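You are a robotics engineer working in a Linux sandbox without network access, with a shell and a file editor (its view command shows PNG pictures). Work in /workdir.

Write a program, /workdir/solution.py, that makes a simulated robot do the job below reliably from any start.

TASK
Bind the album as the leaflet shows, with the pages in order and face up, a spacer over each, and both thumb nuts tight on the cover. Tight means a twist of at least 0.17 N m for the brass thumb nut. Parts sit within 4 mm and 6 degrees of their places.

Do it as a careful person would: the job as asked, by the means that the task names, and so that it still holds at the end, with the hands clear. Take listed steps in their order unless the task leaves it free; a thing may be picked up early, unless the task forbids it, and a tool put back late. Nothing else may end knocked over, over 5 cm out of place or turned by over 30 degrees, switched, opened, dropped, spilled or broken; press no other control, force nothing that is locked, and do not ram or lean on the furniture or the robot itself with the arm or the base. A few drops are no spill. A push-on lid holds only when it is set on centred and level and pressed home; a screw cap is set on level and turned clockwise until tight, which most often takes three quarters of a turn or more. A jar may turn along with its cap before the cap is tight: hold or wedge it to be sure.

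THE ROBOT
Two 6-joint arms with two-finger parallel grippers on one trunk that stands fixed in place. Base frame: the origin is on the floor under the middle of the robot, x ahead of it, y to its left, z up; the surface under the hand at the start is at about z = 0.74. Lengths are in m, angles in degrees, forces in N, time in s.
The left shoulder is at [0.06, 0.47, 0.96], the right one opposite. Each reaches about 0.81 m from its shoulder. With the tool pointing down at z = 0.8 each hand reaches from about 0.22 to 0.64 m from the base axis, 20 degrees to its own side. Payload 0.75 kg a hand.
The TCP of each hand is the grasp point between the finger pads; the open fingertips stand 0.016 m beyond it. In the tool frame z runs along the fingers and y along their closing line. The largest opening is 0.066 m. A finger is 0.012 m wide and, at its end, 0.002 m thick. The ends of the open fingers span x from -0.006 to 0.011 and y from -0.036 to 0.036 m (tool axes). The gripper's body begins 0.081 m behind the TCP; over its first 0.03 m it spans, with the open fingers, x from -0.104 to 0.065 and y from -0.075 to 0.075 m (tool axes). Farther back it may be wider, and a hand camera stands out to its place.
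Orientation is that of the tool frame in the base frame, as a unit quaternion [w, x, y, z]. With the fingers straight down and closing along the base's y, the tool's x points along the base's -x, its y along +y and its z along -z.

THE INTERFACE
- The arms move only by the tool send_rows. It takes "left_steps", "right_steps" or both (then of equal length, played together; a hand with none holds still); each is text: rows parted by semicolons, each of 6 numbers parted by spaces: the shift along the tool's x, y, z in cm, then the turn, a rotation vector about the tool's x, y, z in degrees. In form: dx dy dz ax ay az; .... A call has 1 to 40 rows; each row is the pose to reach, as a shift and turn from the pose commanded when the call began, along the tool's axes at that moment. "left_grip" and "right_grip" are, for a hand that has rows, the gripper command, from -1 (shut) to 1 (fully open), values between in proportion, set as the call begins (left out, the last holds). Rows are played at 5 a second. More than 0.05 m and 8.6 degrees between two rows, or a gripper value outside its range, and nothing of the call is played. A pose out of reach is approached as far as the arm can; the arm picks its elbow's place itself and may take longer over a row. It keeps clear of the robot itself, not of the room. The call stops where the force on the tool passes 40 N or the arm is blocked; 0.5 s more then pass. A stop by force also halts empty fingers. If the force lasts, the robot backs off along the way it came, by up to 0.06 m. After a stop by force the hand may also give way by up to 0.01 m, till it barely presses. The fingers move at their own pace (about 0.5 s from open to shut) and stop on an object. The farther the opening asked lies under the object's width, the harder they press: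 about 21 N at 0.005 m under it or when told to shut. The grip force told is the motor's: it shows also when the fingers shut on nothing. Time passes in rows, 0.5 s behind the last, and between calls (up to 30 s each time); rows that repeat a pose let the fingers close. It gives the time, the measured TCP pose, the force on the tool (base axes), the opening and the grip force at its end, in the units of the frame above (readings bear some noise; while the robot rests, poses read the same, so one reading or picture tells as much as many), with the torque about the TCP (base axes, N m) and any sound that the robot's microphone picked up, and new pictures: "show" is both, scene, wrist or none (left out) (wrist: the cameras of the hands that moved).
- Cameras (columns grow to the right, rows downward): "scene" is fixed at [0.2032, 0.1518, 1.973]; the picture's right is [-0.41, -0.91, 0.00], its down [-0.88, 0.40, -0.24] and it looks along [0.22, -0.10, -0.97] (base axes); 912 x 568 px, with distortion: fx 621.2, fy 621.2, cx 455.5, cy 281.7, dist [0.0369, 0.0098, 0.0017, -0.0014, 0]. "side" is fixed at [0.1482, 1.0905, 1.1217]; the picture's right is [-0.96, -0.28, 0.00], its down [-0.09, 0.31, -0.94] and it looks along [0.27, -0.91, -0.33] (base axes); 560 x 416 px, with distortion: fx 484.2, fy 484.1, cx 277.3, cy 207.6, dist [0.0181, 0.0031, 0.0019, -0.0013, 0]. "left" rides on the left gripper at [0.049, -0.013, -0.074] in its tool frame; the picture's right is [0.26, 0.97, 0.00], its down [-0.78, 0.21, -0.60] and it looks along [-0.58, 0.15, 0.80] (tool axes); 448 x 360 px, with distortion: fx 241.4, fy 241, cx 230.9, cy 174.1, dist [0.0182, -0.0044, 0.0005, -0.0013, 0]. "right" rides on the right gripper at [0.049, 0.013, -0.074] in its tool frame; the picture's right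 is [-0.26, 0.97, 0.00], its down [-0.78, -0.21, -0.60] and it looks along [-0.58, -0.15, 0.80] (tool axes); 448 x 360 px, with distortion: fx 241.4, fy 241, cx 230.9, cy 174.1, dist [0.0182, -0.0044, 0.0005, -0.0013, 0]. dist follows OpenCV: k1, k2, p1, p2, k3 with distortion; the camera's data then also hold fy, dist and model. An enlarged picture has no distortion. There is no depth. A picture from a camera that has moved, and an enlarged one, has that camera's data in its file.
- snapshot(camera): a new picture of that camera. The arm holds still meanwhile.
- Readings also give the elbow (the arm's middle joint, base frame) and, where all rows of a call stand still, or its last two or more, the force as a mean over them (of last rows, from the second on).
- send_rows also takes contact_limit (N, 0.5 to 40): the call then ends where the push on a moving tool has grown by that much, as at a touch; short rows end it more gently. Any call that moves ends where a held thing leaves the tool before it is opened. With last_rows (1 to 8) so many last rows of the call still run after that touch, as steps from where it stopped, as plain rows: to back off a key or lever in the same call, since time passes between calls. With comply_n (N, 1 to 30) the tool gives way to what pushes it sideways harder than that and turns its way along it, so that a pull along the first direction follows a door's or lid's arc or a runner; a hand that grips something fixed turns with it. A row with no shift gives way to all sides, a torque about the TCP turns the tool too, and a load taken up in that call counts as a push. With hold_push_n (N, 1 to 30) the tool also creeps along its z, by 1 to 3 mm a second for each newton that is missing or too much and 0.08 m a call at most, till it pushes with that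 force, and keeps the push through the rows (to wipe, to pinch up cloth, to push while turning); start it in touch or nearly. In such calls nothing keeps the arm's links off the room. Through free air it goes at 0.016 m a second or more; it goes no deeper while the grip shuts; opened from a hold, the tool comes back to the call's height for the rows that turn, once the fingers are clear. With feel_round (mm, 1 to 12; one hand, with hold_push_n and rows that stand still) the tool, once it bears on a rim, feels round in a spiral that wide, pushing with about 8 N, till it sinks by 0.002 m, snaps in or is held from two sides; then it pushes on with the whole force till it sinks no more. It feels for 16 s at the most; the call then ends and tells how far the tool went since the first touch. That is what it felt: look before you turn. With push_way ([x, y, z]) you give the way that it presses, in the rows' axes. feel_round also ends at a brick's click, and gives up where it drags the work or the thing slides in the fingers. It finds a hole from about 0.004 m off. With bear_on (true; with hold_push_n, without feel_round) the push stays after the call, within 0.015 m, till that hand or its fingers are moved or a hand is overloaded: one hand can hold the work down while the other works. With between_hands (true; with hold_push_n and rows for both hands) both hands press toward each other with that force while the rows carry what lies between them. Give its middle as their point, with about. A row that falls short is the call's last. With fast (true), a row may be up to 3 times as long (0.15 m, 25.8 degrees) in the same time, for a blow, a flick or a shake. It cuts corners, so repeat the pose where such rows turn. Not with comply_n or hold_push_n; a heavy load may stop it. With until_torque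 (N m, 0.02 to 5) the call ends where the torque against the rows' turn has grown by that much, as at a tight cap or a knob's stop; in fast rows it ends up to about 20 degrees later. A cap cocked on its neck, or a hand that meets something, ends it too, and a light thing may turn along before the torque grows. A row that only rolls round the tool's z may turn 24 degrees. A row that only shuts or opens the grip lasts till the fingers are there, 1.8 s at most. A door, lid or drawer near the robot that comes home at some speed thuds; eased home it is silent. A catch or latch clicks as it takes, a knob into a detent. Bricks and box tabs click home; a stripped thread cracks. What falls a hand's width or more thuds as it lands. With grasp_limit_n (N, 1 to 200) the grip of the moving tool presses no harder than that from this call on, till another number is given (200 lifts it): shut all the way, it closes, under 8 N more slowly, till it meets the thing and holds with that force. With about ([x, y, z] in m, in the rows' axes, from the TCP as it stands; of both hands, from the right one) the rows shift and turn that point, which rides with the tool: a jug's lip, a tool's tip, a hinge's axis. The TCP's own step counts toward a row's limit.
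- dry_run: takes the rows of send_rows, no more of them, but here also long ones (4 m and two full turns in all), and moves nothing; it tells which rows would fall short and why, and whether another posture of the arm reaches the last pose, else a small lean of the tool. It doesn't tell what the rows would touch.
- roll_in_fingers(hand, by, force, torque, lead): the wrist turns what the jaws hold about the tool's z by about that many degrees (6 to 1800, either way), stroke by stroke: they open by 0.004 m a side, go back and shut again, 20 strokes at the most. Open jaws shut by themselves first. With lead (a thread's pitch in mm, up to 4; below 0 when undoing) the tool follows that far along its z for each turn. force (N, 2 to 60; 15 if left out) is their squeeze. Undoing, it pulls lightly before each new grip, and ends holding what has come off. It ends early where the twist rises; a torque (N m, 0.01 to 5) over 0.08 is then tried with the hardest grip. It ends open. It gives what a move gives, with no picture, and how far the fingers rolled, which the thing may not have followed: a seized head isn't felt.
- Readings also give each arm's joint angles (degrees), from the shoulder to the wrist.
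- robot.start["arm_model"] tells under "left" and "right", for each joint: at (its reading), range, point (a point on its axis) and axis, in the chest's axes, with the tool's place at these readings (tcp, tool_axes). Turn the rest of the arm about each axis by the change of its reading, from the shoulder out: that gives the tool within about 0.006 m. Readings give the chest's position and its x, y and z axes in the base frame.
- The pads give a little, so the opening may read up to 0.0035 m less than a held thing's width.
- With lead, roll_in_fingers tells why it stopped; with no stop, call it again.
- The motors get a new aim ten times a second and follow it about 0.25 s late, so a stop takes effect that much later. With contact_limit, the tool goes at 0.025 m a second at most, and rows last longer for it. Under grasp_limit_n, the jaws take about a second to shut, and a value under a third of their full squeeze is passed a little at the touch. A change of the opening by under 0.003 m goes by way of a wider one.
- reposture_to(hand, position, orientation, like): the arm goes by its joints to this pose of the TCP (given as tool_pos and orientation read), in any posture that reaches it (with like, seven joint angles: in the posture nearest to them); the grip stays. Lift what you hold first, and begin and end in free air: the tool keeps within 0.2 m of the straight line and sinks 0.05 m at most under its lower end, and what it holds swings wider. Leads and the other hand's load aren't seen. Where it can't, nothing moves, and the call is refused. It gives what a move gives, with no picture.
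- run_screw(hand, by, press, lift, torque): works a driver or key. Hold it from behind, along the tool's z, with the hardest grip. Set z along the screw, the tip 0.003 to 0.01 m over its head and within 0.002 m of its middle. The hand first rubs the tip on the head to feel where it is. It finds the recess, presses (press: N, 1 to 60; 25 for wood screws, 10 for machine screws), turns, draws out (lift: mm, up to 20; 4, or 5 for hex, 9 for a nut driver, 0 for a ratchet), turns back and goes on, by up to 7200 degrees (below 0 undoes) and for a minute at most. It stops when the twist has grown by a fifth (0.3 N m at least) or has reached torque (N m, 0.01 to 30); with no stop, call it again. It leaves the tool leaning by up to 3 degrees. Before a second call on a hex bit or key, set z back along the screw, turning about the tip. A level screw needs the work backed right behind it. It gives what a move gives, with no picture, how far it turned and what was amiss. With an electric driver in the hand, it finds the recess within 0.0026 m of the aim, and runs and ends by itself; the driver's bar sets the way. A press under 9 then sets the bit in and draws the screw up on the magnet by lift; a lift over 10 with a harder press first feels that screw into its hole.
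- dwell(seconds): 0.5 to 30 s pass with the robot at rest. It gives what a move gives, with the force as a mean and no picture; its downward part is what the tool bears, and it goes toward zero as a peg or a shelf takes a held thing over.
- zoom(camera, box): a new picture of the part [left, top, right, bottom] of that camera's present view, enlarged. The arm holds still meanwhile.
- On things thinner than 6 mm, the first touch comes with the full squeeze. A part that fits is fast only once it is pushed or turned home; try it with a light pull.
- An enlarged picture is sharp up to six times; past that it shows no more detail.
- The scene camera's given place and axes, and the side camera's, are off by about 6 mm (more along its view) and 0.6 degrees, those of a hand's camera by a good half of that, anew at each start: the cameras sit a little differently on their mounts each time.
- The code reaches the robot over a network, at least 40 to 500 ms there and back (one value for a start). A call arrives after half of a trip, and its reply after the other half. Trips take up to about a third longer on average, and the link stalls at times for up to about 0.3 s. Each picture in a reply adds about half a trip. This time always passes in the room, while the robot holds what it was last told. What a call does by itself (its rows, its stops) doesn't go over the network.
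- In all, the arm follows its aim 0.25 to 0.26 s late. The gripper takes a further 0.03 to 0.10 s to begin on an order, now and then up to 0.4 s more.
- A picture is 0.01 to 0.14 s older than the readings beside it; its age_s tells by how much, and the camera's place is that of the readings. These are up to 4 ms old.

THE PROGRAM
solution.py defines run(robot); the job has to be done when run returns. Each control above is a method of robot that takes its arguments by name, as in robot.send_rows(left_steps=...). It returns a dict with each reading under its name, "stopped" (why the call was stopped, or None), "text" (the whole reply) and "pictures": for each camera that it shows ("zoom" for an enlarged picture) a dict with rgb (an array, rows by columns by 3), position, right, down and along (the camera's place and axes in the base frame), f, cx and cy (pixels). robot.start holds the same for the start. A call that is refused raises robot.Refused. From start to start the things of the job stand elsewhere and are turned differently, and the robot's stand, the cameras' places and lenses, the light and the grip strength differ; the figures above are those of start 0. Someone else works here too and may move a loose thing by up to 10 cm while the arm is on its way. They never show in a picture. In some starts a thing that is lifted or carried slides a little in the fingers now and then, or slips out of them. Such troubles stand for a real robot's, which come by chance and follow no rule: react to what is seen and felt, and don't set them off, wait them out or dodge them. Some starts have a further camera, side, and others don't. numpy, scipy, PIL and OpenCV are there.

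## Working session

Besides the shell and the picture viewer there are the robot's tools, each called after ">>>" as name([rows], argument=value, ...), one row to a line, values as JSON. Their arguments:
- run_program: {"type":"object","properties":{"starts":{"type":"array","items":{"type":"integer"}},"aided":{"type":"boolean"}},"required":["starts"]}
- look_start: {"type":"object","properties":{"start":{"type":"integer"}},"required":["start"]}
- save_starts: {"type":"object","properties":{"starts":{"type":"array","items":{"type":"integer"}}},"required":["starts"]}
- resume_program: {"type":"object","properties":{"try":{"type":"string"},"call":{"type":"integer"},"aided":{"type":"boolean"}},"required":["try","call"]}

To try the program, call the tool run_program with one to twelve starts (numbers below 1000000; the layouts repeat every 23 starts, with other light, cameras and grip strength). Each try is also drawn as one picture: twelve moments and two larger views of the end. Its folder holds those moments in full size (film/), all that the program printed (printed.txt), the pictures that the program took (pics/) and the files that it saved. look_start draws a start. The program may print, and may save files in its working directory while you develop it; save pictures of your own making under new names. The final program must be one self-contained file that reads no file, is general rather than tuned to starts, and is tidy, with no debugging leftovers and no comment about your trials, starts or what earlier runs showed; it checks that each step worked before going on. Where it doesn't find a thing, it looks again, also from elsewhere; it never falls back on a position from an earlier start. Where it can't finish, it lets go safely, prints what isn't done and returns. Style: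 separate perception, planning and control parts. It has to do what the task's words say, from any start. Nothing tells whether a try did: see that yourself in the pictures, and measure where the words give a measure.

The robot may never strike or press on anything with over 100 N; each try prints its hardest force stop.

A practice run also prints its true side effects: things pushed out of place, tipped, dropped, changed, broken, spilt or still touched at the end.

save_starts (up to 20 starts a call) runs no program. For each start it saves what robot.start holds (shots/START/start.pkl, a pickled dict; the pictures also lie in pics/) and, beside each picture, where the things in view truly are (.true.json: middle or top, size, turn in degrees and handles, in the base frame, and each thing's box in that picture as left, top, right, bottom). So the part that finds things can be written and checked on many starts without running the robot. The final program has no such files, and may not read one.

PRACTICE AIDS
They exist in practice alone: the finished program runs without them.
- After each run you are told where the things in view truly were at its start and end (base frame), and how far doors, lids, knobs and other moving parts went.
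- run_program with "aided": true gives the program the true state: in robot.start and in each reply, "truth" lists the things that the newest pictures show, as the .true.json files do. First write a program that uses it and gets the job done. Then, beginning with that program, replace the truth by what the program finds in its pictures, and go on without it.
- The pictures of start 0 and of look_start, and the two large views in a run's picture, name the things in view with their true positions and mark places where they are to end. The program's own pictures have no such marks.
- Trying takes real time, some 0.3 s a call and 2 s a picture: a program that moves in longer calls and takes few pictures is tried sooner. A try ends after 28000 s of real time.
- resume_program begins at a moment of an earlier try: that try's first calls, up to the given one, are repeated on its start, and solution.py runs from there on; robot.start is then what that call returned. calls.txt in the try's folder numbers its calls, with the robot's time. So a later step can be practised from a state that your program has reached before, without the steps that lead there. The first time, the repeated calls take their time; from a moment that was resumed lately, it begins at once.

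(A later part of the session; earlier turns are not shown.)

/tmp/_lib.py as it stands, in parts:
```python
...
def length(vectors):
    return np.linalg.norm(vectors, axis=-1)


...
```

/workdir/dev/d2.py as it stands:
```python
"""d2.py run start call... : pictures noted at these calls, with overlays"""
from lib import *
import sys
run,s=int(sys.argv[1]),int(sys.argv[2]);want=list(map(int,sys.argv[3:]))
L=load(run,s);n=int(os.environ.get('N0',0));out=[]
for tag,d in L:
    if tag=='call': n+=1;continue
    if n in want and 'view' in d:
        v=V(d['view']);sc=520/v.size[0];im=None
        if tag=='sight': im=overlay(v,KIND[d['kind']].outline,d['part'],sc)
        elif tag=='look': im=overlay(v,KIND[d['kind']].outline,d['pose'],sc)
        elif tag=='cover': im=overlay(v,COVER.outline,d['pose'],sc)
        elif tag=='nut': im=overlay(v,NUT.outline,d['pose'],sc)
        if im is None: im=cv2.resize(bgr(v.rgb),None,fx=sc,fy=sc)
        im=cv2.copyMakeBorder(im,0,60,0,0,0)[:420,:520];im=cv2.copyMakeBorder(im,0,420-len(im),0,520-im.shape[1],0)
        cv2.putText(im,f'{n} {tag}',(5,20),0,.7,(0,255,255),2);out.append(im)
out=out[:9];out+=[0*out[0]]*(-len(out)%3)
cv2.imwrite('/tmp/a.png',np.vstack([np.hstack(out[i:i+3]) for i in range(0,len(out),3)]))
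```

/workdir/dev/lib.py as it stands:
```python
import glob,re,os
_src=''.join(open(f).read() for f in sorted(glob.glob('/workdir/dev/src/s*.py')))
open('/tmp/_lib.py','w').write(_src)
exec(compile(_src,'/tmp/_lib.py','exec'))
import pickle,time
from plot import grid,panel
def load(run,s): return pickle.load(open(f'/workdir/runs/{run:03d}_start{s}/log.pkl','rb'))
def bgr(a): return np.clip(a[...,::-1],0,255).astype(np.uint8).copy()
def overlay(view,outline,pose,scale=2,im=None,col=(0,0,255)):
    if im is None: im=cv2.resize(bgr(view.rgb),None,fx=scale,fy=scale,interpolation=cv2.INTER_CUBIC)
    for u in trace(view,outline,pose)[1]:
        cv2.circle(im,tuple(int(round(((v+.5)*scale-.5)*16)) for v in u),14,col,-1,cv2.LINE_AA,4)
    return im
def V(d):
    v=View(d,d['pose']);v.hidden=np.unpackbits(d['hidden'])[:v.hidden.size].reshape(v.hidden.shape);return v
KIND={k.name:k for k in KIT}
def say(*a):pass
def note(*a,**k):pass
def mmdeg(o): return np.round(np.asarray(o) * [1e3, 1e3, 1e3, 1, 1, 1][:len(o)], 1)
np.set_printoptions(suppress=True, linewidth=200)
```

View /tmp/a.png

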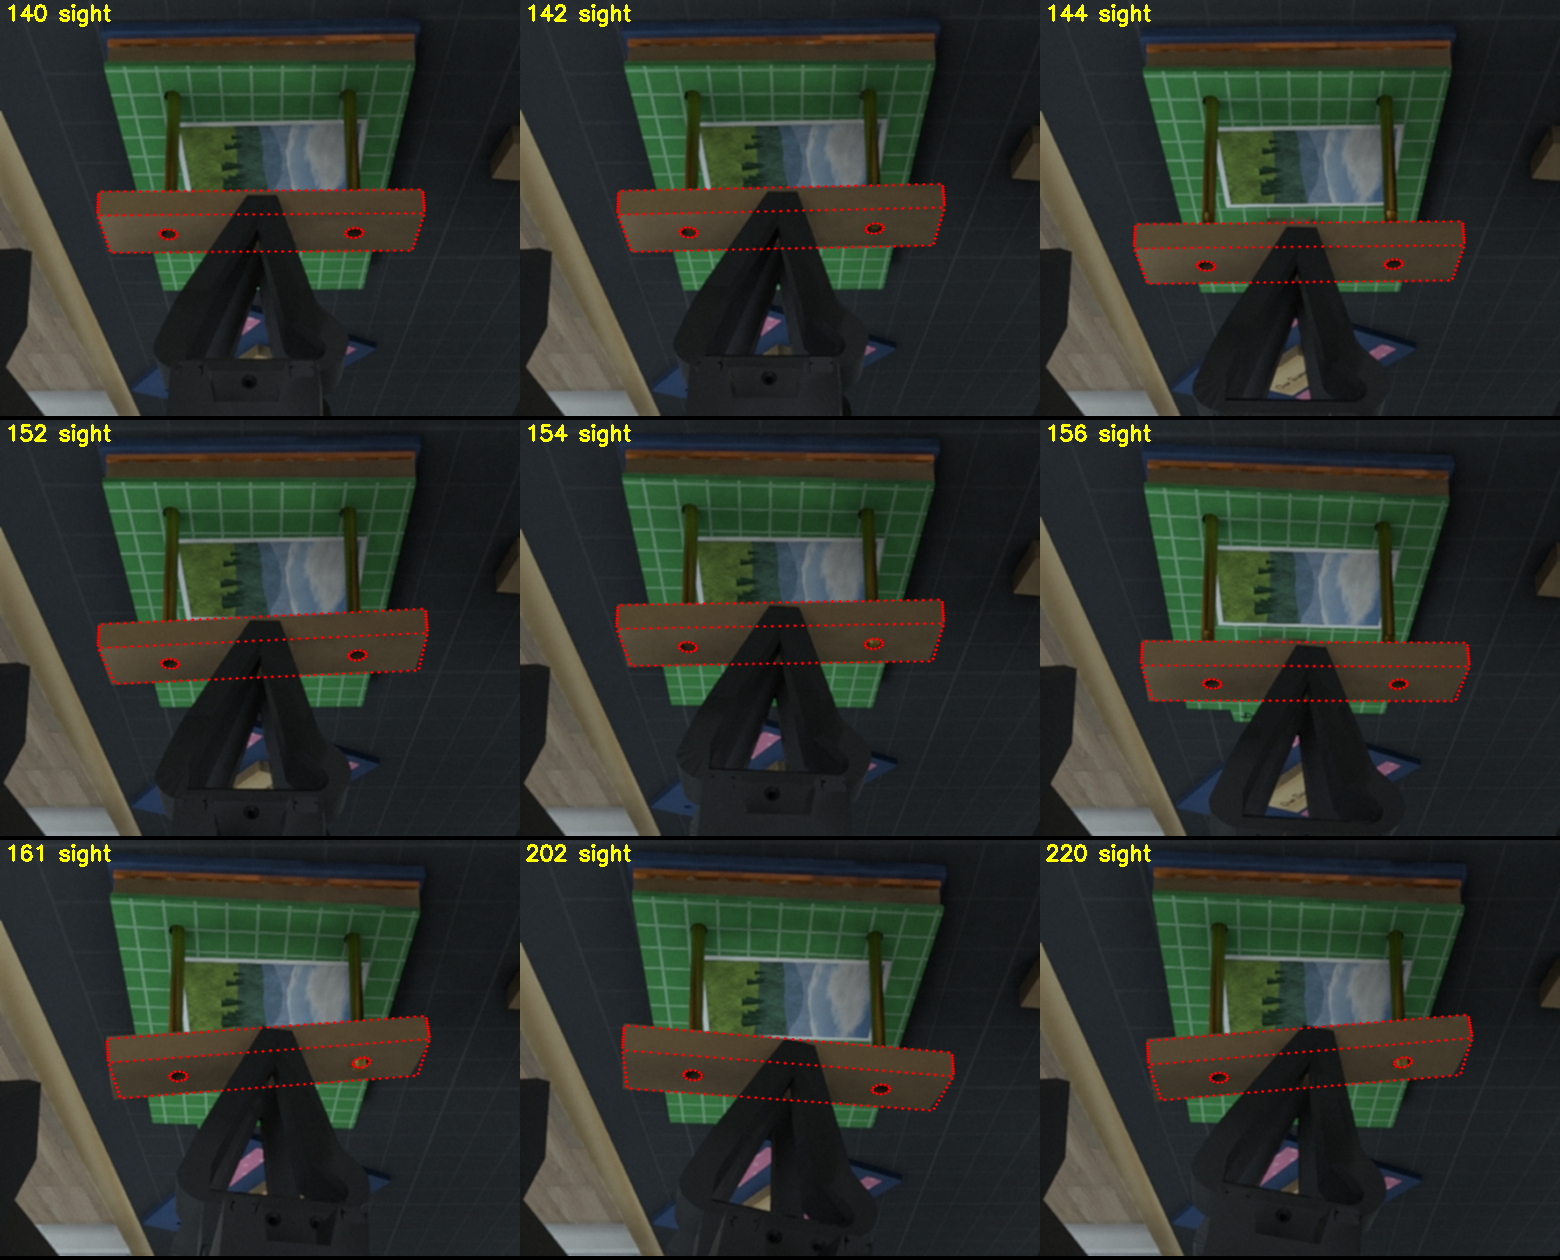

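```bash
cd /workdir/dev; cat > g7.py <<'E'
"""g7.py run start first last: truth of the held part at each picture"""
from lib import *
import sys
run,s,a,b=map(int,sys.argv[1:5]);n=0
for tag,d in load(run,s):
    if tag=='call':
        n+=1
        if 'right_tool_pos' in d['reply']: r=d['reply']
        if a<=n<=b and d['name']=='zoom':
            T=d['reply']['truth'];p=np.array(r['right_tool_pos'])
            t=max((t for t in T if 'spacer' in t['name'] and length(np.array(t['centre'])-p)<.06),key=lambda t:t['centre'][2],default=None);bk=[t for t in T if 'back' in t['name']]
            print(n,'F',r['right_force'],'op',r['right_opening'],t and (t['centre'],t['yaw'],t.get('tilt')),bk and (bk[0]['centre'],bk[0]['yaw'],bk[0].get('tilt')))
E
python g7.py 43 57 457 490; python d2.py 43 57 467 474 476 478 482 484
```

```text
457 F [-0.5, -0.7, 1.8] op 0.0208 ([0.354, -0.188, 0.83], -90.0, 0) ([0.354, -0.246, 0.777], -90.0, 0)
459 F [1.5, -0.2, 2.4] op 0.0208 ([0.355, -0.183, 0.826], -90.0, 0) ([0.354, -0.246, 0.777], -90.0, 0)
467 F [0.6, -0.6, 1.3] op 0.0208 ([0.354, -0.185, 0.813], -90.0, 0) ([0.354, -0.246, 0.777], -90.0, 0)
469 F [-2.9, -2.8, 14.1] op 0.0208 ([0.354, -0.184, 0.811], -90.0, 0) ([0.354, -0.246, 0.777], -90.0, 0)
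471 F [1.8, -0.4, 2.0] op 0.0208 ([0.354, -0.186, 0.822], -90.0, 1) ([0.353, -0.248, 0.777], -90.0, 0)
474 F [1.2, -0.3, 2.7] op 0.0208 ([0.353, -0.185, 0.814], -90.0, 0) ([0.353, -0.248, 0.777], -90.0, 0)
476 F [-0.1, -0.6, 9.8] op 0.0208 ([0.353, -0.185, 0.809], -90.0, 2) ([0.353, -0.248, 0.777], -90.0, 0)
478 F [-0.1, -0.3, 1.7] op 0.0208 ([0.353, -0.186, 0.823], -93.0, 3) ([0.352, -0.249, 0.777], -90.0, 0)
482 F [1.0, -0.9, 6.8] op 0.0208 ([0.353, -0.185, 0.815], -94.0, 5) ([0.352, -0.249, 0.777], -90.0, 0)
484 F [-0.8, -1.2, 12.5] op 0.0208 ([0.353, -0.184, 0.811], -95.0, 12) ([0.352, -0.248, 0.777], -90.0, 0)
486 F [-0.4, -0.7, 0.1] op 0.0208 ([0.358, -0.213, 0.83], -95.0, 13) ([0.357, -0.273, 0.787], -90.0, 7)
```

View /tmp/a.png

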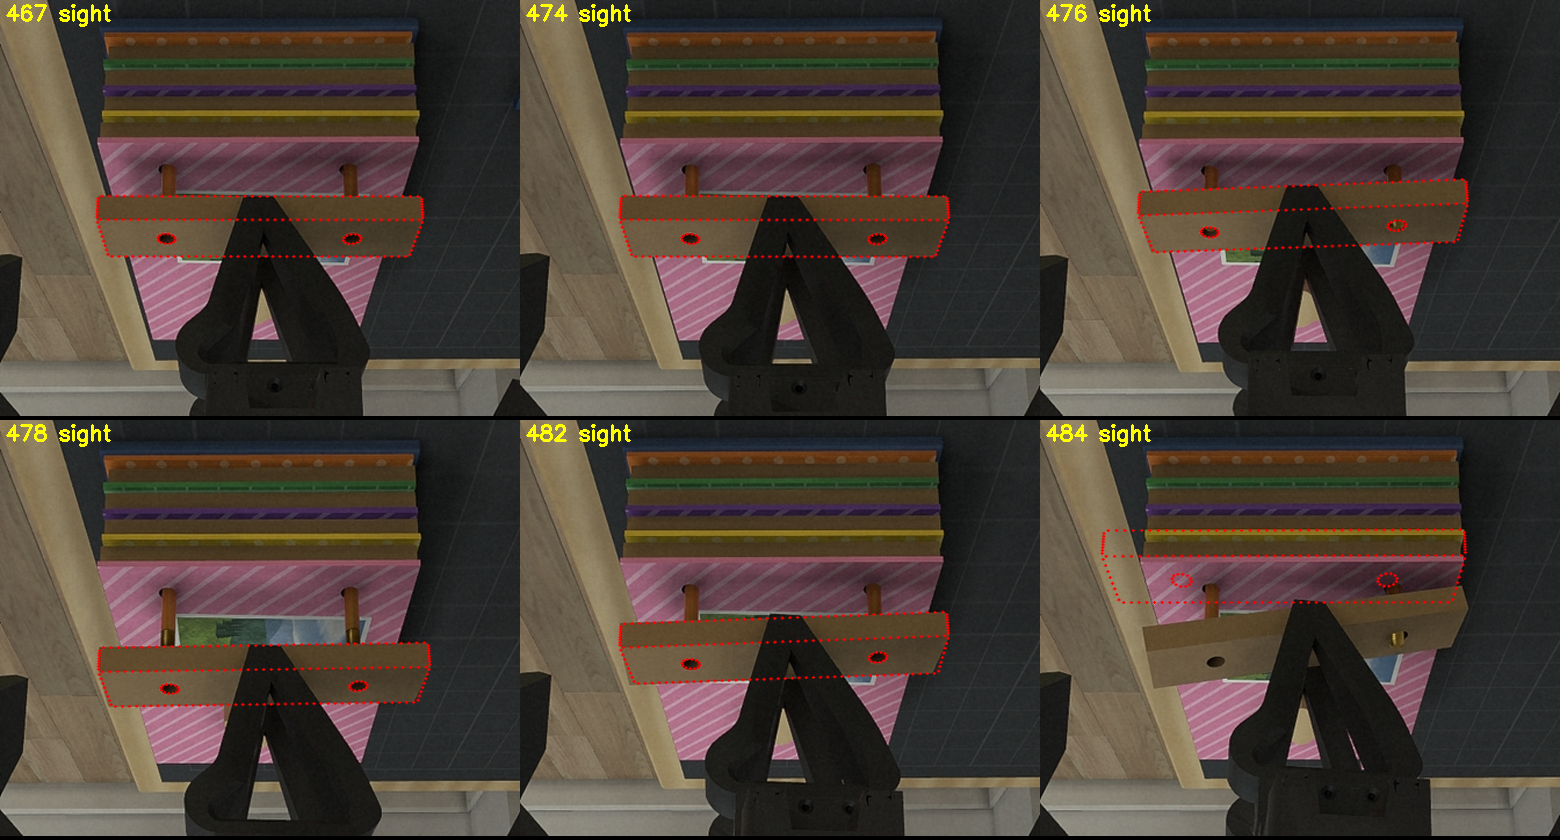

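```bash
cd /workdir; f=runs/043_start50/say.txt; n=$(grep -n TROUBLE $f | head -1 | cut -d: -f1); sed -n "$((n-12)),$((n+14))p" $f | grep -v settle | cut -c1-170; grep -B3 -A3 TROUBLE runs/043_start47/say.txt | cut -c1-170
```

```text
[575]   miss [-0.1  0.7 -0.7 -0.1  0.1  0. ]
[577] gripped 0.0228
[579] stroke 0.12 False 299 [-0.6, -0.5, 15.1] 0.0228 [-0.06, 0.12, 0.14] z 72.1 -0.2 -1.0 11.6
[582] regrip share 0.90 [-0.7  0.4 -0.3]
[582]   miss [-0.5  0.2 -0.7 -0.4  0.4  0. ]
[584] gripped 0.0224
[586] stopped right stopped in row 11 (right hand): the torque grew by the amount asked; the commanded pose is now the measured one []
[586] stroke 0.12 True 204 [-1.5, -1.7, 11.8] 0.0213 [0.0, 0.06, -0.41] z 72.2 -0.2 -2.1 0.4
[588] regrip share 0.90 [-0.2 -0.1 -0.4]
[588]   miss [ 0.4  0.  -1.  -0.6  0.4  0. ]
[590] gripped 0.0224
[592] stopped right stopped in row 3 (right hand): the held thing left the tool; the commanded pose is now the measured one []
[592] TROUBLE fastening a nut the right arm was stopped in row 3 (right hand): the held thing left the tool; the commanded pose is now the measured one 
[597] map album 0.76 [-12.4  -4.3  -1.6   0.    0.    5.6]
[597] map 0 of 0 []
[598] cover share 0.36 [-0.4  5.3 -2.   0.1 -0.   1.3]
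[598] TROUBLE fastening a nut the album is not where it was 
[602] map album 0.76 [-12.4  -4.3  -1.6   0.    0.    5.6]
[602] map 0 of 0 []
[603] cover share 0.38 [-8.7 -3.8 -3.6  0.1 -0.1 -0.3]
[603] TROUBLE fastening a nut the album is not where it was 
[607] map album 0.76 [-12.4  -4.3  -1.6   0.    0.    5.6]
[607] map 0 of 0 []
[608] cover share 0.40 [ 86.7  14.4   2.2   0.   -0.1 -28.3]
[608] TROUBLE fastening a nut the album is not where it was 
[612] map album 0.76 [-12.4  -4.3  -1.6   0.    0.    5.6]
[612] map 0 of 0 []
[114] look right green page grid True quality 1.59 moved [-4.7 -1.2  0.  -0.1  0.  -0.3] err [-2.1  2.1 -1.5 -2.3]
[116] grasp off [ 0.1 -0.2 -0.2  0.   0.  -0.1]
[117] closed 0.0 19.7 off [-0.6 -0.1 -1.1  0.1  0.1 -0. ]
[117] TROUBLE threading the green page the fingers missed the green page 
[124] map album 0.77 [-0.3  1.1  0.   0.   0.   0.2]
[124] map 11 of 11 [('nut', np.float64(0.6))]
[124] move green page right tilt 10  [ 0.3   -0.576] -> None
```

```bash
cd /workdir/dev; python d2.py 43 50 588 598 603 608; cp /tmp/a.png /tmp/b.png; python - <<'E'
from lib import *
n=0
for tag,d in load(43,50):
    if tag=='call':
        n+=1;r=d['reply']
        if 586<=n<=594: print(n,d['name'],{k:(v if 'steps' not in k else v.count(';')+1) for k,v in d['kw'].items()},r.get('right_tool_pos'),r.get('right_force'),r.get('right_moment'),r.get('right_opening'),[(t['centre'],t['yaw']) for t in r.get('truth') or [] if 'cover' in t['name']])
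n=0
for tag,d in load(43,47):
    if tag=='call':
        n+=1;r=d['reply']
        if 112<=n<=124: print(n,d['name'],r.get('right_tool_pos'),r.get('right_opening'),[(t['centre'],t['yaw']) for t in r.get('truth') or [] if 'green' in t['name']])
E
grep -E "^\[11[0-4]\]" ../runs/043_start47/say.txt | cut -c1-160
```

```text
586 send_rows {'right_steps': 14, 'until_torque': 0.12} [0.4183, -0.2272, 0.8265] [1.0, 1.3, 0.4] [0.0, 0.06, -0.41] 0.0213 [([0.416, -0.297, 0.807], -64.0)]
587 send_rows {'right_steps': 3, 'right_grip': 0.5151515151515151} [0.4173, -0.2282, 0.8266] [1.0, 0.8, -3.0] [-0.03, 0.01, -0.05] 0.0502 [([0.416, -0.297, 0.807], -64.0)]
588 send_rows {'right_steps': 10, 'show': 'wrist', 'right_grip': 0.5151515151515151} [0.4183, -0.2271, 0.8281] [1.6, 1.7, -2.5] [-0.05, 0.02, -0.04] 0.0502 [([0.416, -0.297, 0.807], -64.0)]
589 send_rows {'right_steps': 1, 'right_grip': -0.030303030303030276} [0.4193, -0.2266, 0.8283] [-0.3, 0.0, 0.6] [0.05, -0.01, -0.07] 0.0323 [([0.416, -0.297, 0.807], -64.0)]
590 send_rows {'right_steps': 3, 'right_grip': -1.0} [0.4191, -0.2269, 0.8283] [-2.9, -1.5, 0.6] [-0.05, -0.11, 0.03] 0.0224 [([0.416, -0.297, 0.807], -64.0)]
591 send_rows {'right_steps': 3} [0.4194, -0.2268, 0.8278] [-2.8, -2.2, 14.4] [0.08, -0.07, 0.07] 0.0224 [([0.416, -0.297, 0.807], -64.0)]
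592 send_rows {'right_steps': 17, 'until_torque': 0.24} [0.4202, -0.228, 0.8236] [-3.0, -2.4, 0.2] [0.08, -0.04, -0.14] 0.0 [([0.407, -0.298, 0.807], -60.0)]
593 reposture_to {'hand': 'left', 'position': [0.12045148526193401, 0.7825605001578317, 0.986], 'orientation': [4.6906693763513654e-17, -0.6427876096865393, 0.766044443118978, 3.935938943670992e-17]} [0.4202, -0.2281, 0.8237] [-2.9, -1.6, -1.3] [0.08, -0.03, -0.14] 0.0 [([0.407, -0.298, 0.807], -60.0)]
594 send_rows {'right_steps': 3, 'right_grip': 0.33333333333333326} [0.4206, -0.228, 0.8237] [-1.1, -1.0, 0.3] [0.05, -0.05, 0.06] 0.0441 [([0.407, -0.298, 0.807], -60.0)]
112 zoom None None [([0.367, -0.55, 0.745], 179.0)]
113 send_rows [0.3491, -0.5516, 0.8376] 0.0659 [([0.367, -0.55, 0.745], 179.0)]
114 send_rows [0.3466, -0.5481, 0.7886] 0.0659 [([0.345, -0.56, 0.746], 179.0)]
115 send_rows [0.343, -0.55, 0.7778] 0.0478 [([0.303, -0.575, 0.745], -180.0)]
116 send_rows [0.3428, -0.55, 0.761] 0.0478 [([0.303, -0.575, 0.745], -180.0)]
117 send_rows [0.3421, -0.5499, 0.7601] 0.0 [([0.303, -0.575, 0.745], -180.0)]
118 send_rows [0.3417, -0.5497, 0.7598] 0.0 [([0.303, -0.575, 0.745], -180.0)]
119 send_rows [0.3417, -0.5497, 0.7598] 0.0 [([0.303, -0.575, 0.745], -180.0)]
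120 reposture_to [0.3417, -0.5497, 0.7598] 0.0 [([0.303, -0.575, 0.745], -180.0)]
121 send_rows [0.3426, -0.549, 0.7599] 0.0443 [([0.301, -0.575, 0.745], -180.0)]
122 send_rows [0.1215, -0.7792, 0.9845] 0.0659 [([0.3, -0.575, 0.745], -180.0)]
123 reposture_to [0.1209, -0.778, 0.98] 0.0659 [([0.3, -0.575, 0.745], -180.0)]
124 snapshot None None [([0.3, -0.575, 0.745], -180.0)]
[112] sight spacer share 0.93 0.83 rel [-0.3  0.5  7.3  0.2 -0.2  0.8] surprise [-0.3  0.5  0.3  0.2 -0.2  0.8] album [ 1.7  2.6  1.4 -0.9]
[112] CHECKPOINT threading the green page
[112] move green page right tilt 0  [ 0.366 -0.55 ] -> None
[113] look right green page grid True quality 1.77 moved [-2.   3.2  0.1  0.   0.1  0.1] err [-0.4  1.2 -2.  -0.8]
[114] look right green page grid True quality 1.59 moved [-4.7 -1.2  0.  -0.1  0.  -0.3] err [-2.1  2.1 -1.5 -2.3]
```

View /tmp/b.png

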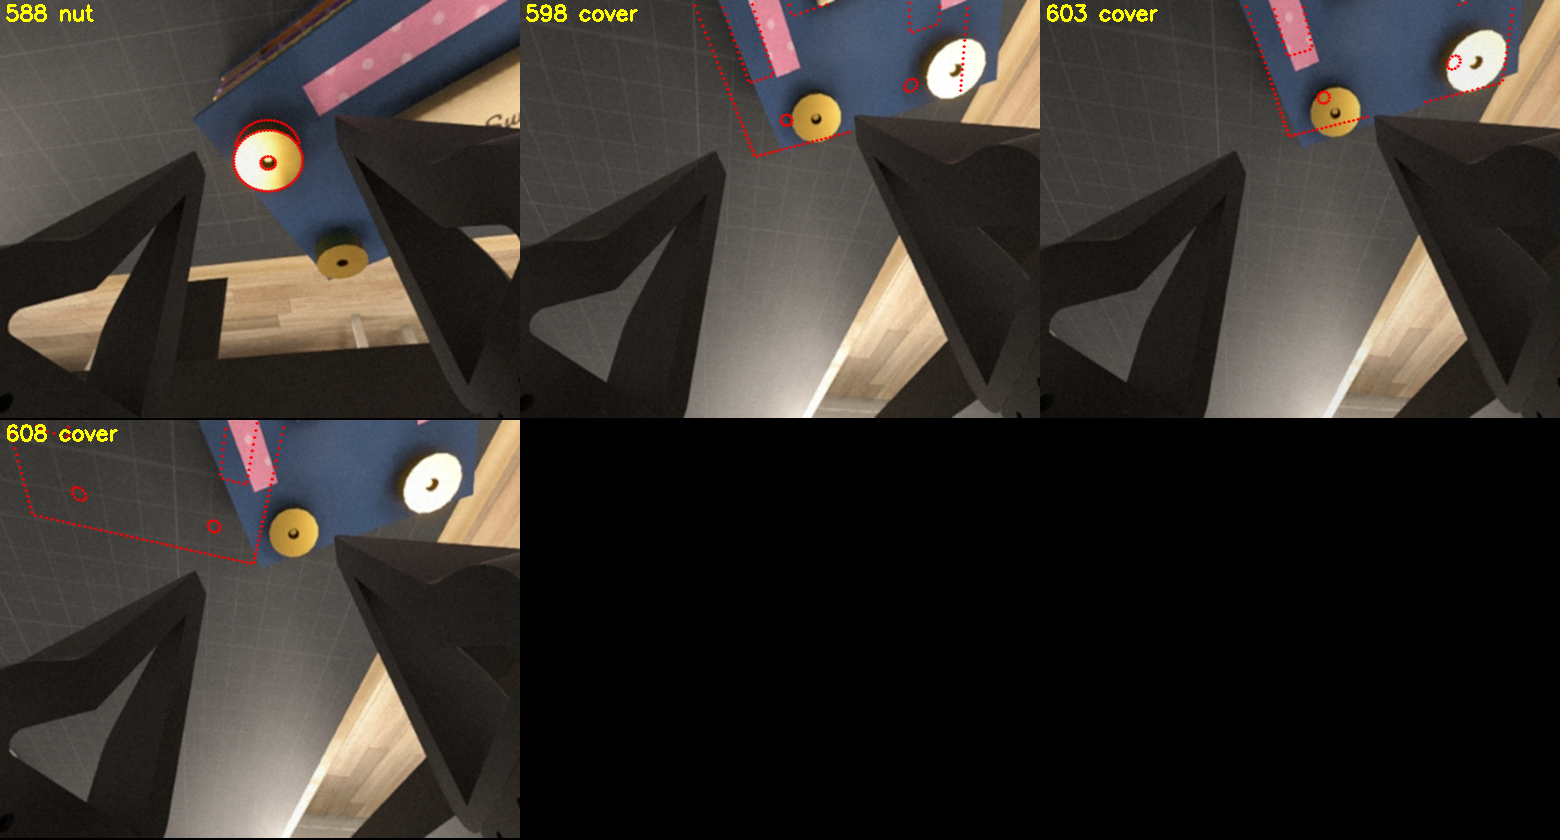

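```bash
cd /workdir; wc -l dev/src/*.py; cat dev/build.sh; cat dev/x8.py; cat dev/src/s7_bind.py
```

```text
   216 dev/src/s0_base.py
   175 dev/src/s1_parts.py
   242 dev/src/s2_vision.py
   201 dev/src/s3_find.py
   139 dev/src/s3x_sight.py
   331 dev/src/s4_plan.py
   178 dev/src/s5_arm.py
   305 dev/src/s6_job.py
   180 dev/src/s7_bind.py
   176 dev/src/s8_nuts.py
    44 dev/src/s9_main.py
  2187 total
#!/bin/bash
cd /workdir && LC_ALL=C && cat $(ls dev/src/s*.py) dev/devlog.py dev/$1 > solution.py && python -c "import solution" && (python -m pyflakes solution.py 2>/dev/null | grep -v redefinition | head)


def run(robot):
    robot = Counted(robot); t0 = time.time()
    try:
        bench = Bench(robot)
        undone = work(bench, steps_of(bench))
        print("Not done: " + ", ".join(undone) if undone else "The album is bound.")
    except Exception:
        say(traceback.format_exc()); print(traceback.format_exc()[-600:])
    say('real', time.time() - t0)
    save_log()


# =============================================================================
# Control: binding
# =============================================================================

class Watch:
    """The watcher at its post, which tells where a part is on or over the posts."""

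    def __init__(self, bench):
        self.bench, self.arm = bench, bench.arms[WATCHER]
        self.watched = self.album = self.between = self.wide = self.fix = self.post = None

    def take_post(self):
        """Brings the camera to the posts, unless it is there, and finds them."""
        if self.watched is not self.bench.album:
            self.watched, self.between, self.post = self.bench.album, None, None
            self.album = shift(*self.bench.drift(WATCHER) - self.bench.drift(WORKER)) @ self.watched.pose
        for _ in range(3):
            hand = watch_pose(self.album)[0]
            miss = offset(hand, self.arm.pose)
            if self.post is self.arm.command and length(miss[:3]) < 0.015 and length(miss[3:]) < 3:
                break
            self.bench.travel(self.arm, hand, grip=WIDEST, show="wrist")
            self.wide = self.arm.take_bearings()
            self.post = self.arm.command
            self.fix = self.wide.pose @ inverse(View(self.arm.reply["pictures"][WATCHER]).pose)
            before = self.album  # DEV
            self.find_album(self.wide, 20 * MM)
            say("post", self.wide.levelled, mmdeg(self.arm.error)[2:], mmdeg(offset(before, self.album)))  # DEV
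            note("post", view=self.wide, album=self.album, count=self.bench.count)  # DEV

    def find_album(self, view, reach):
        """Measures the album and passes its pose on to the worker."""
        count = self.bench.count
        pose, share = sight_album(view, self.album, count, reach)
        if share < 0.6:
            say("album share %.2f" % share)  # DEV
            pose, share = best_of([(pose, share)] + [sight_album(view, self.album @ turn(z=yaw), count, 40 * MM)
                                                     for yaw in (0, -6, 6, -12, 12)])
        self.share = share  # DEV
        if share < 0.45:
            note("lost", view=view, album=self.album, count=count)  # DEV
            self.post = None
            raise Trouble("the album is not where it was")
        self.album = pose
        if self.between is None:
            self.between = self.bench.album.pose[:2, 3] - pose[:2, 3]
        self.bench.album.pose = flat(*pose[:2, 3] + self.between, yaw_of(pose))

    def shift_album(self, by):
        """Corrects where the worker takes the album to be."""
        self.between += by
        self.bench.album.pose = shift(*by) @ self.bench.album.pose

    def close_up(self):
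        corners = self.wide.project(carry(self.album, [[-0.016, 0, 0], [0.14, 0, POST_TOP + 0.01]]))
        middle, half = corners.mean(0), (np.ptp(corners[:, 1]) / 2 + 5) * np.array([1.245, 1])
        box = [int(value) for value in np.r_[middle - half, middle + half].clip(0, np.tile(self.wide.size, 2))]
        view = View(self.bench.robot.zoom(camera=WATCHER, box=box)["pictures"]["zoom"])
        self.wide.pose = view.pose = self.fix @ view.pose
        view.levelled = self.wide.levelled
        return view

    def locate(self, kind, guess, reach, held=True):
        """The pose of a part in the album's frame, and the share of its outline that fits."""
        view = self.close_up()
        before = self.album  # DEV
        pose, share = sight_part(view, kind, self.album @ guess, reach, held)
        view.blocks.append(block(kind, pose, 1))
        note("sight", view=view, kind=kind.name, part=pose, before=before, guess=guess, count=self.bench.count, reading=self.bench.arms[WORKER].reading, held=held, blocks=view.blocks)  # DEV
        self.find_album(view, 3 * MM)
        say("sight", kind.name, "share %.2f %.2f" % (share, self.share), "rel", np.round(offset(np.eye(4), inverse(self.album) @ pose) * [1e3, 1e3, 1e3, 1, 1, 1], 1), "surprise", mmdeg(offset(guess, inverse(self.album) @ pose)), "album", mmdeg(offset(before, self.album))[[0, 1, 2, 5]])  # DEV
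        return inverse(self.album) @ pose, share


class Binder:
    """Threads pages, spacers and the cover on the posts."""

    HOVER, PLUNGE, PAST_THREAD = 2.5 * MM, 8 * MM, 61 * MM
    HOLES = np.array([[0, y * MM, 0] for y in POSTS])

    def __init__(self, bench):
        self.bench, self.arm = bench, bench.arms[WORKER]
        self.watch = Watch(bench)
        self.hold = self.offered = None

    @property
    def album(self):
        return self.bench.album.pose

    @property
    def top(self):
        return level_of(self.bench.count)

    @property
    def held(self):
        """The held part's pose in the album's frame."""
        return inverse(self.album) @ self.arm.pose @ inverse(self.hold)

    def hand_for(self, pose):
        return self.album @ pose @ self.hold

    def assume(self, pose):
        self.hold = inverse(self.album @ pose) @ self.arm.pose

    def measure(self, kind, reach):
        """Has the watcher tell where the held part is."""
        pose, share = self.watch.locate(kind, self.held, reach)
        if share < 0.5:
            raise Trouble(f"the {kind.name} is not in the hand as it should be")
        self.assume(pose)
        return pose

    def offer(self, kind):
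        """Brings a part over the posts and into the watcher's sight."""
        self.hold = self.bench.fetch(kind)
        self.offered = self.bench.move.thing
        options = {"show": "wrist"} if kind is SPACER else {}
        self.bench.carry_to(self.hand_for(shift(z=POST_TOP + 0.014)), **options)
        if options:
            self.arm.take_bearings()
        self.watch.take_post()
        expected = self.held
        pose = self.measure(kind, 10 * MM)
        self.watch.shift_album(-0.7 * offset(self.album @ expected, self.album @ pose)[:2])
        self.assume(pose)

    def plunge(self, kind, start, goal):
        """Sinks the hand from a pose till the part is at its goal; tells whether both holes have followed."""
        self.arm.sink(start, self.hand_for(goal), 0.002)
        miss = carry(self.measure(kind, 4 * MM), self.HOLES) - self.HOLES - goal[2, 3] * UP
        return miss[:, 2].max() < 3.4 * MM and length(miss[:, :2]).max() < 3 * MM

    def thread(self, kind):
        """Gets both holes onto the posts."""
        for x, y in ((0, 0), (0, 0), (-0.8, 0), (0.8, 0), (0, 0.7), (0, -0.7), (-1.5, 0), (1.5, 0)):
            self.arm.settle(self.hand_for(shift(z=POST_TOP + 6 * MM)), 0.8)
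            self.measure(kind, 3 * MM)
            goal = shift(x * MM, y * MM, POST_TOP + self.HOVER)
            self.arm.line_up(self.hand_for(goal), carry(self.album @ goal, self.HOLES), 0.42 * MM)
            if (self.plunge(kind, self.hand_for(goal), raised(goal, -self.PLUNGE))
                    and self.plunge(kind, self.arm.pose, shift(z=self.PAST_THREAD))):
                return
        raise Trouble(f"the {kind.name} does not go on the posts")

    def lower(self, kind):
        """Slides the threaded part down, lets go of it there and rises."""
        with contextlib.suppress(Trouble):
            if self.top < self.PAST_THREAD - 0.015:
                self.arm.sink(self.arm.pose, self.hand_for(shift(z=self.top + 2 * MM)), 0.008)
                self.measure(kind, 4 * MM)
            self.arm.sink(self.arm.pose, self.hand_for(shift(z=self.top - 0.5 * MM)))
        self.bench.let_go()
        self.arm.move(raised(self.arm.pose, TABLE + OVER_POSTS - self.arm.pose[2, 3]))

    def is_seated(self, kind):
        """Whether the part lies on the stack with the posts through its holes."""
        seat = shift(z=self.top)
        for _ in range(2):
            with contextlib.suppress(Trouble):
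                self.watch.take_post()
                pose, share = self.watch.locate(kind, seat, 3 * MM, held=False)
                if share > 0.6 and length(carry(pose, self.HOLES) - carry(seat, self.HOLES)).max() < 3.2 * MM:
                    return True
        return False

    def add(self, kind):
        """Puts the next part on the stack, unless an earlier attempt has left it there."""
        if not (self.offered and self.is_seated(kind)):
            self.offered = None
            self.offer(kind)
            self.thread(kind)
            self.lower(kind)
            if not self.is_seated(kind):
                self.offered.pose, self.bench.lost = self.album @ shift(z=self.top), (self.offered, WORKER)
                raise Trouble(f"the {kind.name} does not lie on the stack")
        self.bench.use_up(self.offered)
        self.bench.count, self.offered = self.bench.count + 1, None
        self.bench.album.top = self.top
```

```bash
cd /workdir; cat dev/src/s5_arm.py
```

```text
# =============================================================================
# Control: one arm
# =============================================================================

class Stopped(Trouble):
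    """A call ended before its last row."""


class Arm:
    """Moves one hand to true poses, against sag, friction and reading errors."""

    def __init__(self, robot, side):
        self.robot, self.side = robot, side
        self.linkage = LINKAGES[side]
        self.reply = robot.start
        self.command = self.reading
        self.error = np.zeros(6)
        self.errors = []
        self.trim = np.zeros(6)
        self.mount = (shift(*-place_of(TIP)) @ shift(0.049, 0.013 * self.linkage.mirror, -0.0736)
                      @ turn(z=90 + 14.85 * self.linkage.mirror) @ turn(x=-36.65))

    def read(self, name):
        return self.reply[f"{self.side}_{name}"]

    @property
    def reading(self):
        w, x, y, z = self.read("orientation")
        pose = shift(*self.read("tool_pos"))
        pose[:3, :3] = Rotation.from_quat([x, y, z, w]).as_matrix()
        return pose @ TIP

    @property
    def q(self):
        return self.linkage.joints(self.reading)

    @property
    def pose(self):
        """Where the hand truly is, as far as known."""
        return displaced(self.reading, self.error)

    def joints_at(self, pose):
        """The joint readings at a true pose."""
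        return self.linkage.joints(displaced(pose, -self.error))

    def expect_error(self, pose):
        """The reading error to expect at a pose, from the nearest postures seen."""
        if not self.errors:
            return np.zeros(6)
        postures, errors = map(np.array, zip(*self.errors))
        distance = length((postures - self.linkage.joints(pose)) * [1, 1, 1, 1, 1, 0.15])
        weight = np.linspace(1, 2, len(errors)) / (distance + 3) ** 4
        return weight @ errors / (weight.sum() + 1 / 60 ** 4)

    def send(self, commands, grip=None, **options):
        """Plays a list of commanded poses."""
        if "show" in options:
            commands = commands + commands[-1:]
        if grip is not None:
            options[f"{self.side}_grip"] = float(np.clip(2 * grip / WIDEST - 1, -1, 1))
        for first in range(0, len(commands), 40):
            batch = commands[first:first + 40]
            steps = [TIP @ inverse(self.command) @ pose @ inverse(TIP) for pose in batch]
            rows = [np.r_[100 * place_of(step), turn_of(step)] for step in steps]
            text = "; ".join(" ".join(f"{value:.4f}" for value in row) for row in rows)
            self.reply = self.robot.send_rows(**{f"{self.side}_steps": text}, **options)
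            self.command = batch[-1]
            why = self.reply["stopped"] or "out of reach" in self.reply["text"] and "sent out of reach"
            if why:
                say("stopped", self.side, why, [l[-100:] for l in self.reply["text"].split("\n") if "out of reach" in l])  # DEV
                self.command = self.aim_for(self.pose, self.q)
                raise Stopped(f"the {self.side} arm was {why}")

    def aim_for(self, pose, start):
        """The command that brings the joints from start to rest at a true pose."""
        q = self.joints_at(pose)
        least, most = self.linkage.play(q)
        way = np.clip((q - start) / 0.25, -1, 1)
        return self.linkage.hand(q - (least + most) / 2 + way * (most - least) / 2)

    @staticmethod
    def line(start, end, step):
        change = offset(start, end)
        rows = int(max(length(change[:3]) / step, length(change[3:]) / 8.3)) + 1
        return [displaced(start, change * (row + 1) / rows) for row in range(rows)]

    def move(self, *poses, step=0.03, far=False, **options):
        """Goes through true poses on straight lines; if far, the reading error changes on the way."""
        commands, q = [self.command], self.q
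        for pose in poses:
            if far:
                self.error = self.expect_error(pose)
            commands += self.line(commands[-1], self.aim_for(pose, q), step)
            q = self.joints_at(pose)
        self.send(commands[1:], **options)
        if length(place_of(self.pose) - place_of(poses[-1])) > 0.03:
            raise Trouble(f"the {self.side} arm fell short")

    def aim_from_above(self, pose):
        """Joint angles at a true pose, the aims that bring them there while sinking, and a run-up to these."""
        q, below = self.joints_at(pose), self.joints_at(raised(pose, -0.01))
        least, most = self.linkage.play(q)
        way = np.where((below - q) * [0, 1, 1, 0, 1, 0] < 0, -1, 1)
        aim = q - np.where(way > 0, least, most) + self.trim
        return q, aim, aim - way * (most - least + 0.5)

    def settle(self, pose, learning=0.4, **options):
        """Sinks to a true pose, each joint always coming from the same side, and learns from the miss."""
        q, aim, run_up = self.aim_from_above(pose)
        command, run_up = self.linkage.hand(aim), raised(self.linkage.hand(run_up), 3 * MM)
        self.send(self.line(self.command, run_up, 0.02) + [run_up] + self.line(run_up, command, 0.005) + [command],
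                  **options)
        self.trim = np.clip(self.trim + learning * np.clip(q - self.q, -1, 1), -2, 2)

    def line_up(self, pose, points, tolerance):
        """Settles until some points, given at the pose, lie well over their places."""
        for attempt in range(12):
            self.settle(pose)
            miss = carry(self.pose @ inverse(pose), points) - points
            say("  settle", np.round(miss * 1e3, 2).tolist())  # DEV
            if length(miss * [1, 1, 0.3]).max() < tolerance * (1 + attempt / 12):
                break

    def sink(self, start, end, step=0.004):
        """Goes on from one true pose to a lower one, with the joints loaded as they are."""
        aim = self.linkage.joints(self.command) + self.aim_from_above(end)[1] - self.aim_from_above(start)[1]
        commands = self.line(self.command, self.linkage.hand(aim), step)
        self.send(commands + commands[-1:])

    def bear_down(self, force):
        """Presses on what the hand holds or touches; a force of 0 eases off."""
        aim = self.linkage.joints(self.aim_for(self.pose, self.q)) + self.linkage.lead_for(self.q, force)
        commands = self.line(self.command, self.linkage.hand(aim), 0.015)
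        self.send(commands + commands[-1:])

    def roll(self, end, step, **options):
        """Turns the last joint alone to an angle; tells whether a rising torque ended that."""
        angle = end - self.q[5]
        angles = np.linspace(0, angle, int(abs(angle) / step) + 2)[1:]
        try:
            self.send([rolled(self.command, part) for part in angles], **options)
        except Stopped as stop:
            if "torque" not in str(stop):
                raise
            return True
        return False

    def reposture(self, pose):
        """Goes to a pose by the joints; this also tells the commanded pose anew."""
        tool = pose @ inverse(TIP)
        x, y, z, w = Rotation.from_matrix(tool[:3, :3]).as_quat()
        self.reply = self.robot.reposture_to(hand=self.side, position=place_of(tool).tolist(),
                                             orientation=[float(v) for v in (w, x, y, z)])
        self.command = pose
        self.error = self.expect_error(pose)

    def set_grip(self, opening, rows=3):
        self.send([self.command] * rows, grip=opening)

    def view(self, box=None):
        """The hand camera's newest view, or a part of it enlarged, with the fingers masked."""
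        picture = self.robot.zoom(camera=self.side, box=box)["pictures"]["zoom"] if box else self.reply["pictures"][self.side]
        view = View(picture, self.pose @ self.mount)
        for side in (1, -1):
            view.hide(carry(self.pose, finger_corners(self.read("opening"), side)))
        return view

    def take_bearings(self):
        """Corrects the hand's turn and height by the mat's grid in the newest picture; gives the view."""
        view = self.view()
        camera = pose_from_grid(view)
        if camera is not None and length(offset(view.pose, camera)[3:]) < 12:
            self.error = offset(self.reading, camera @ inverse(self.mount)) * [0, 0, 1, 1, 1, 1]
            self.errors.append((self.q, self.error))
            view.pose, view.levelled = self.pose @ self.mount, True
        return view
```

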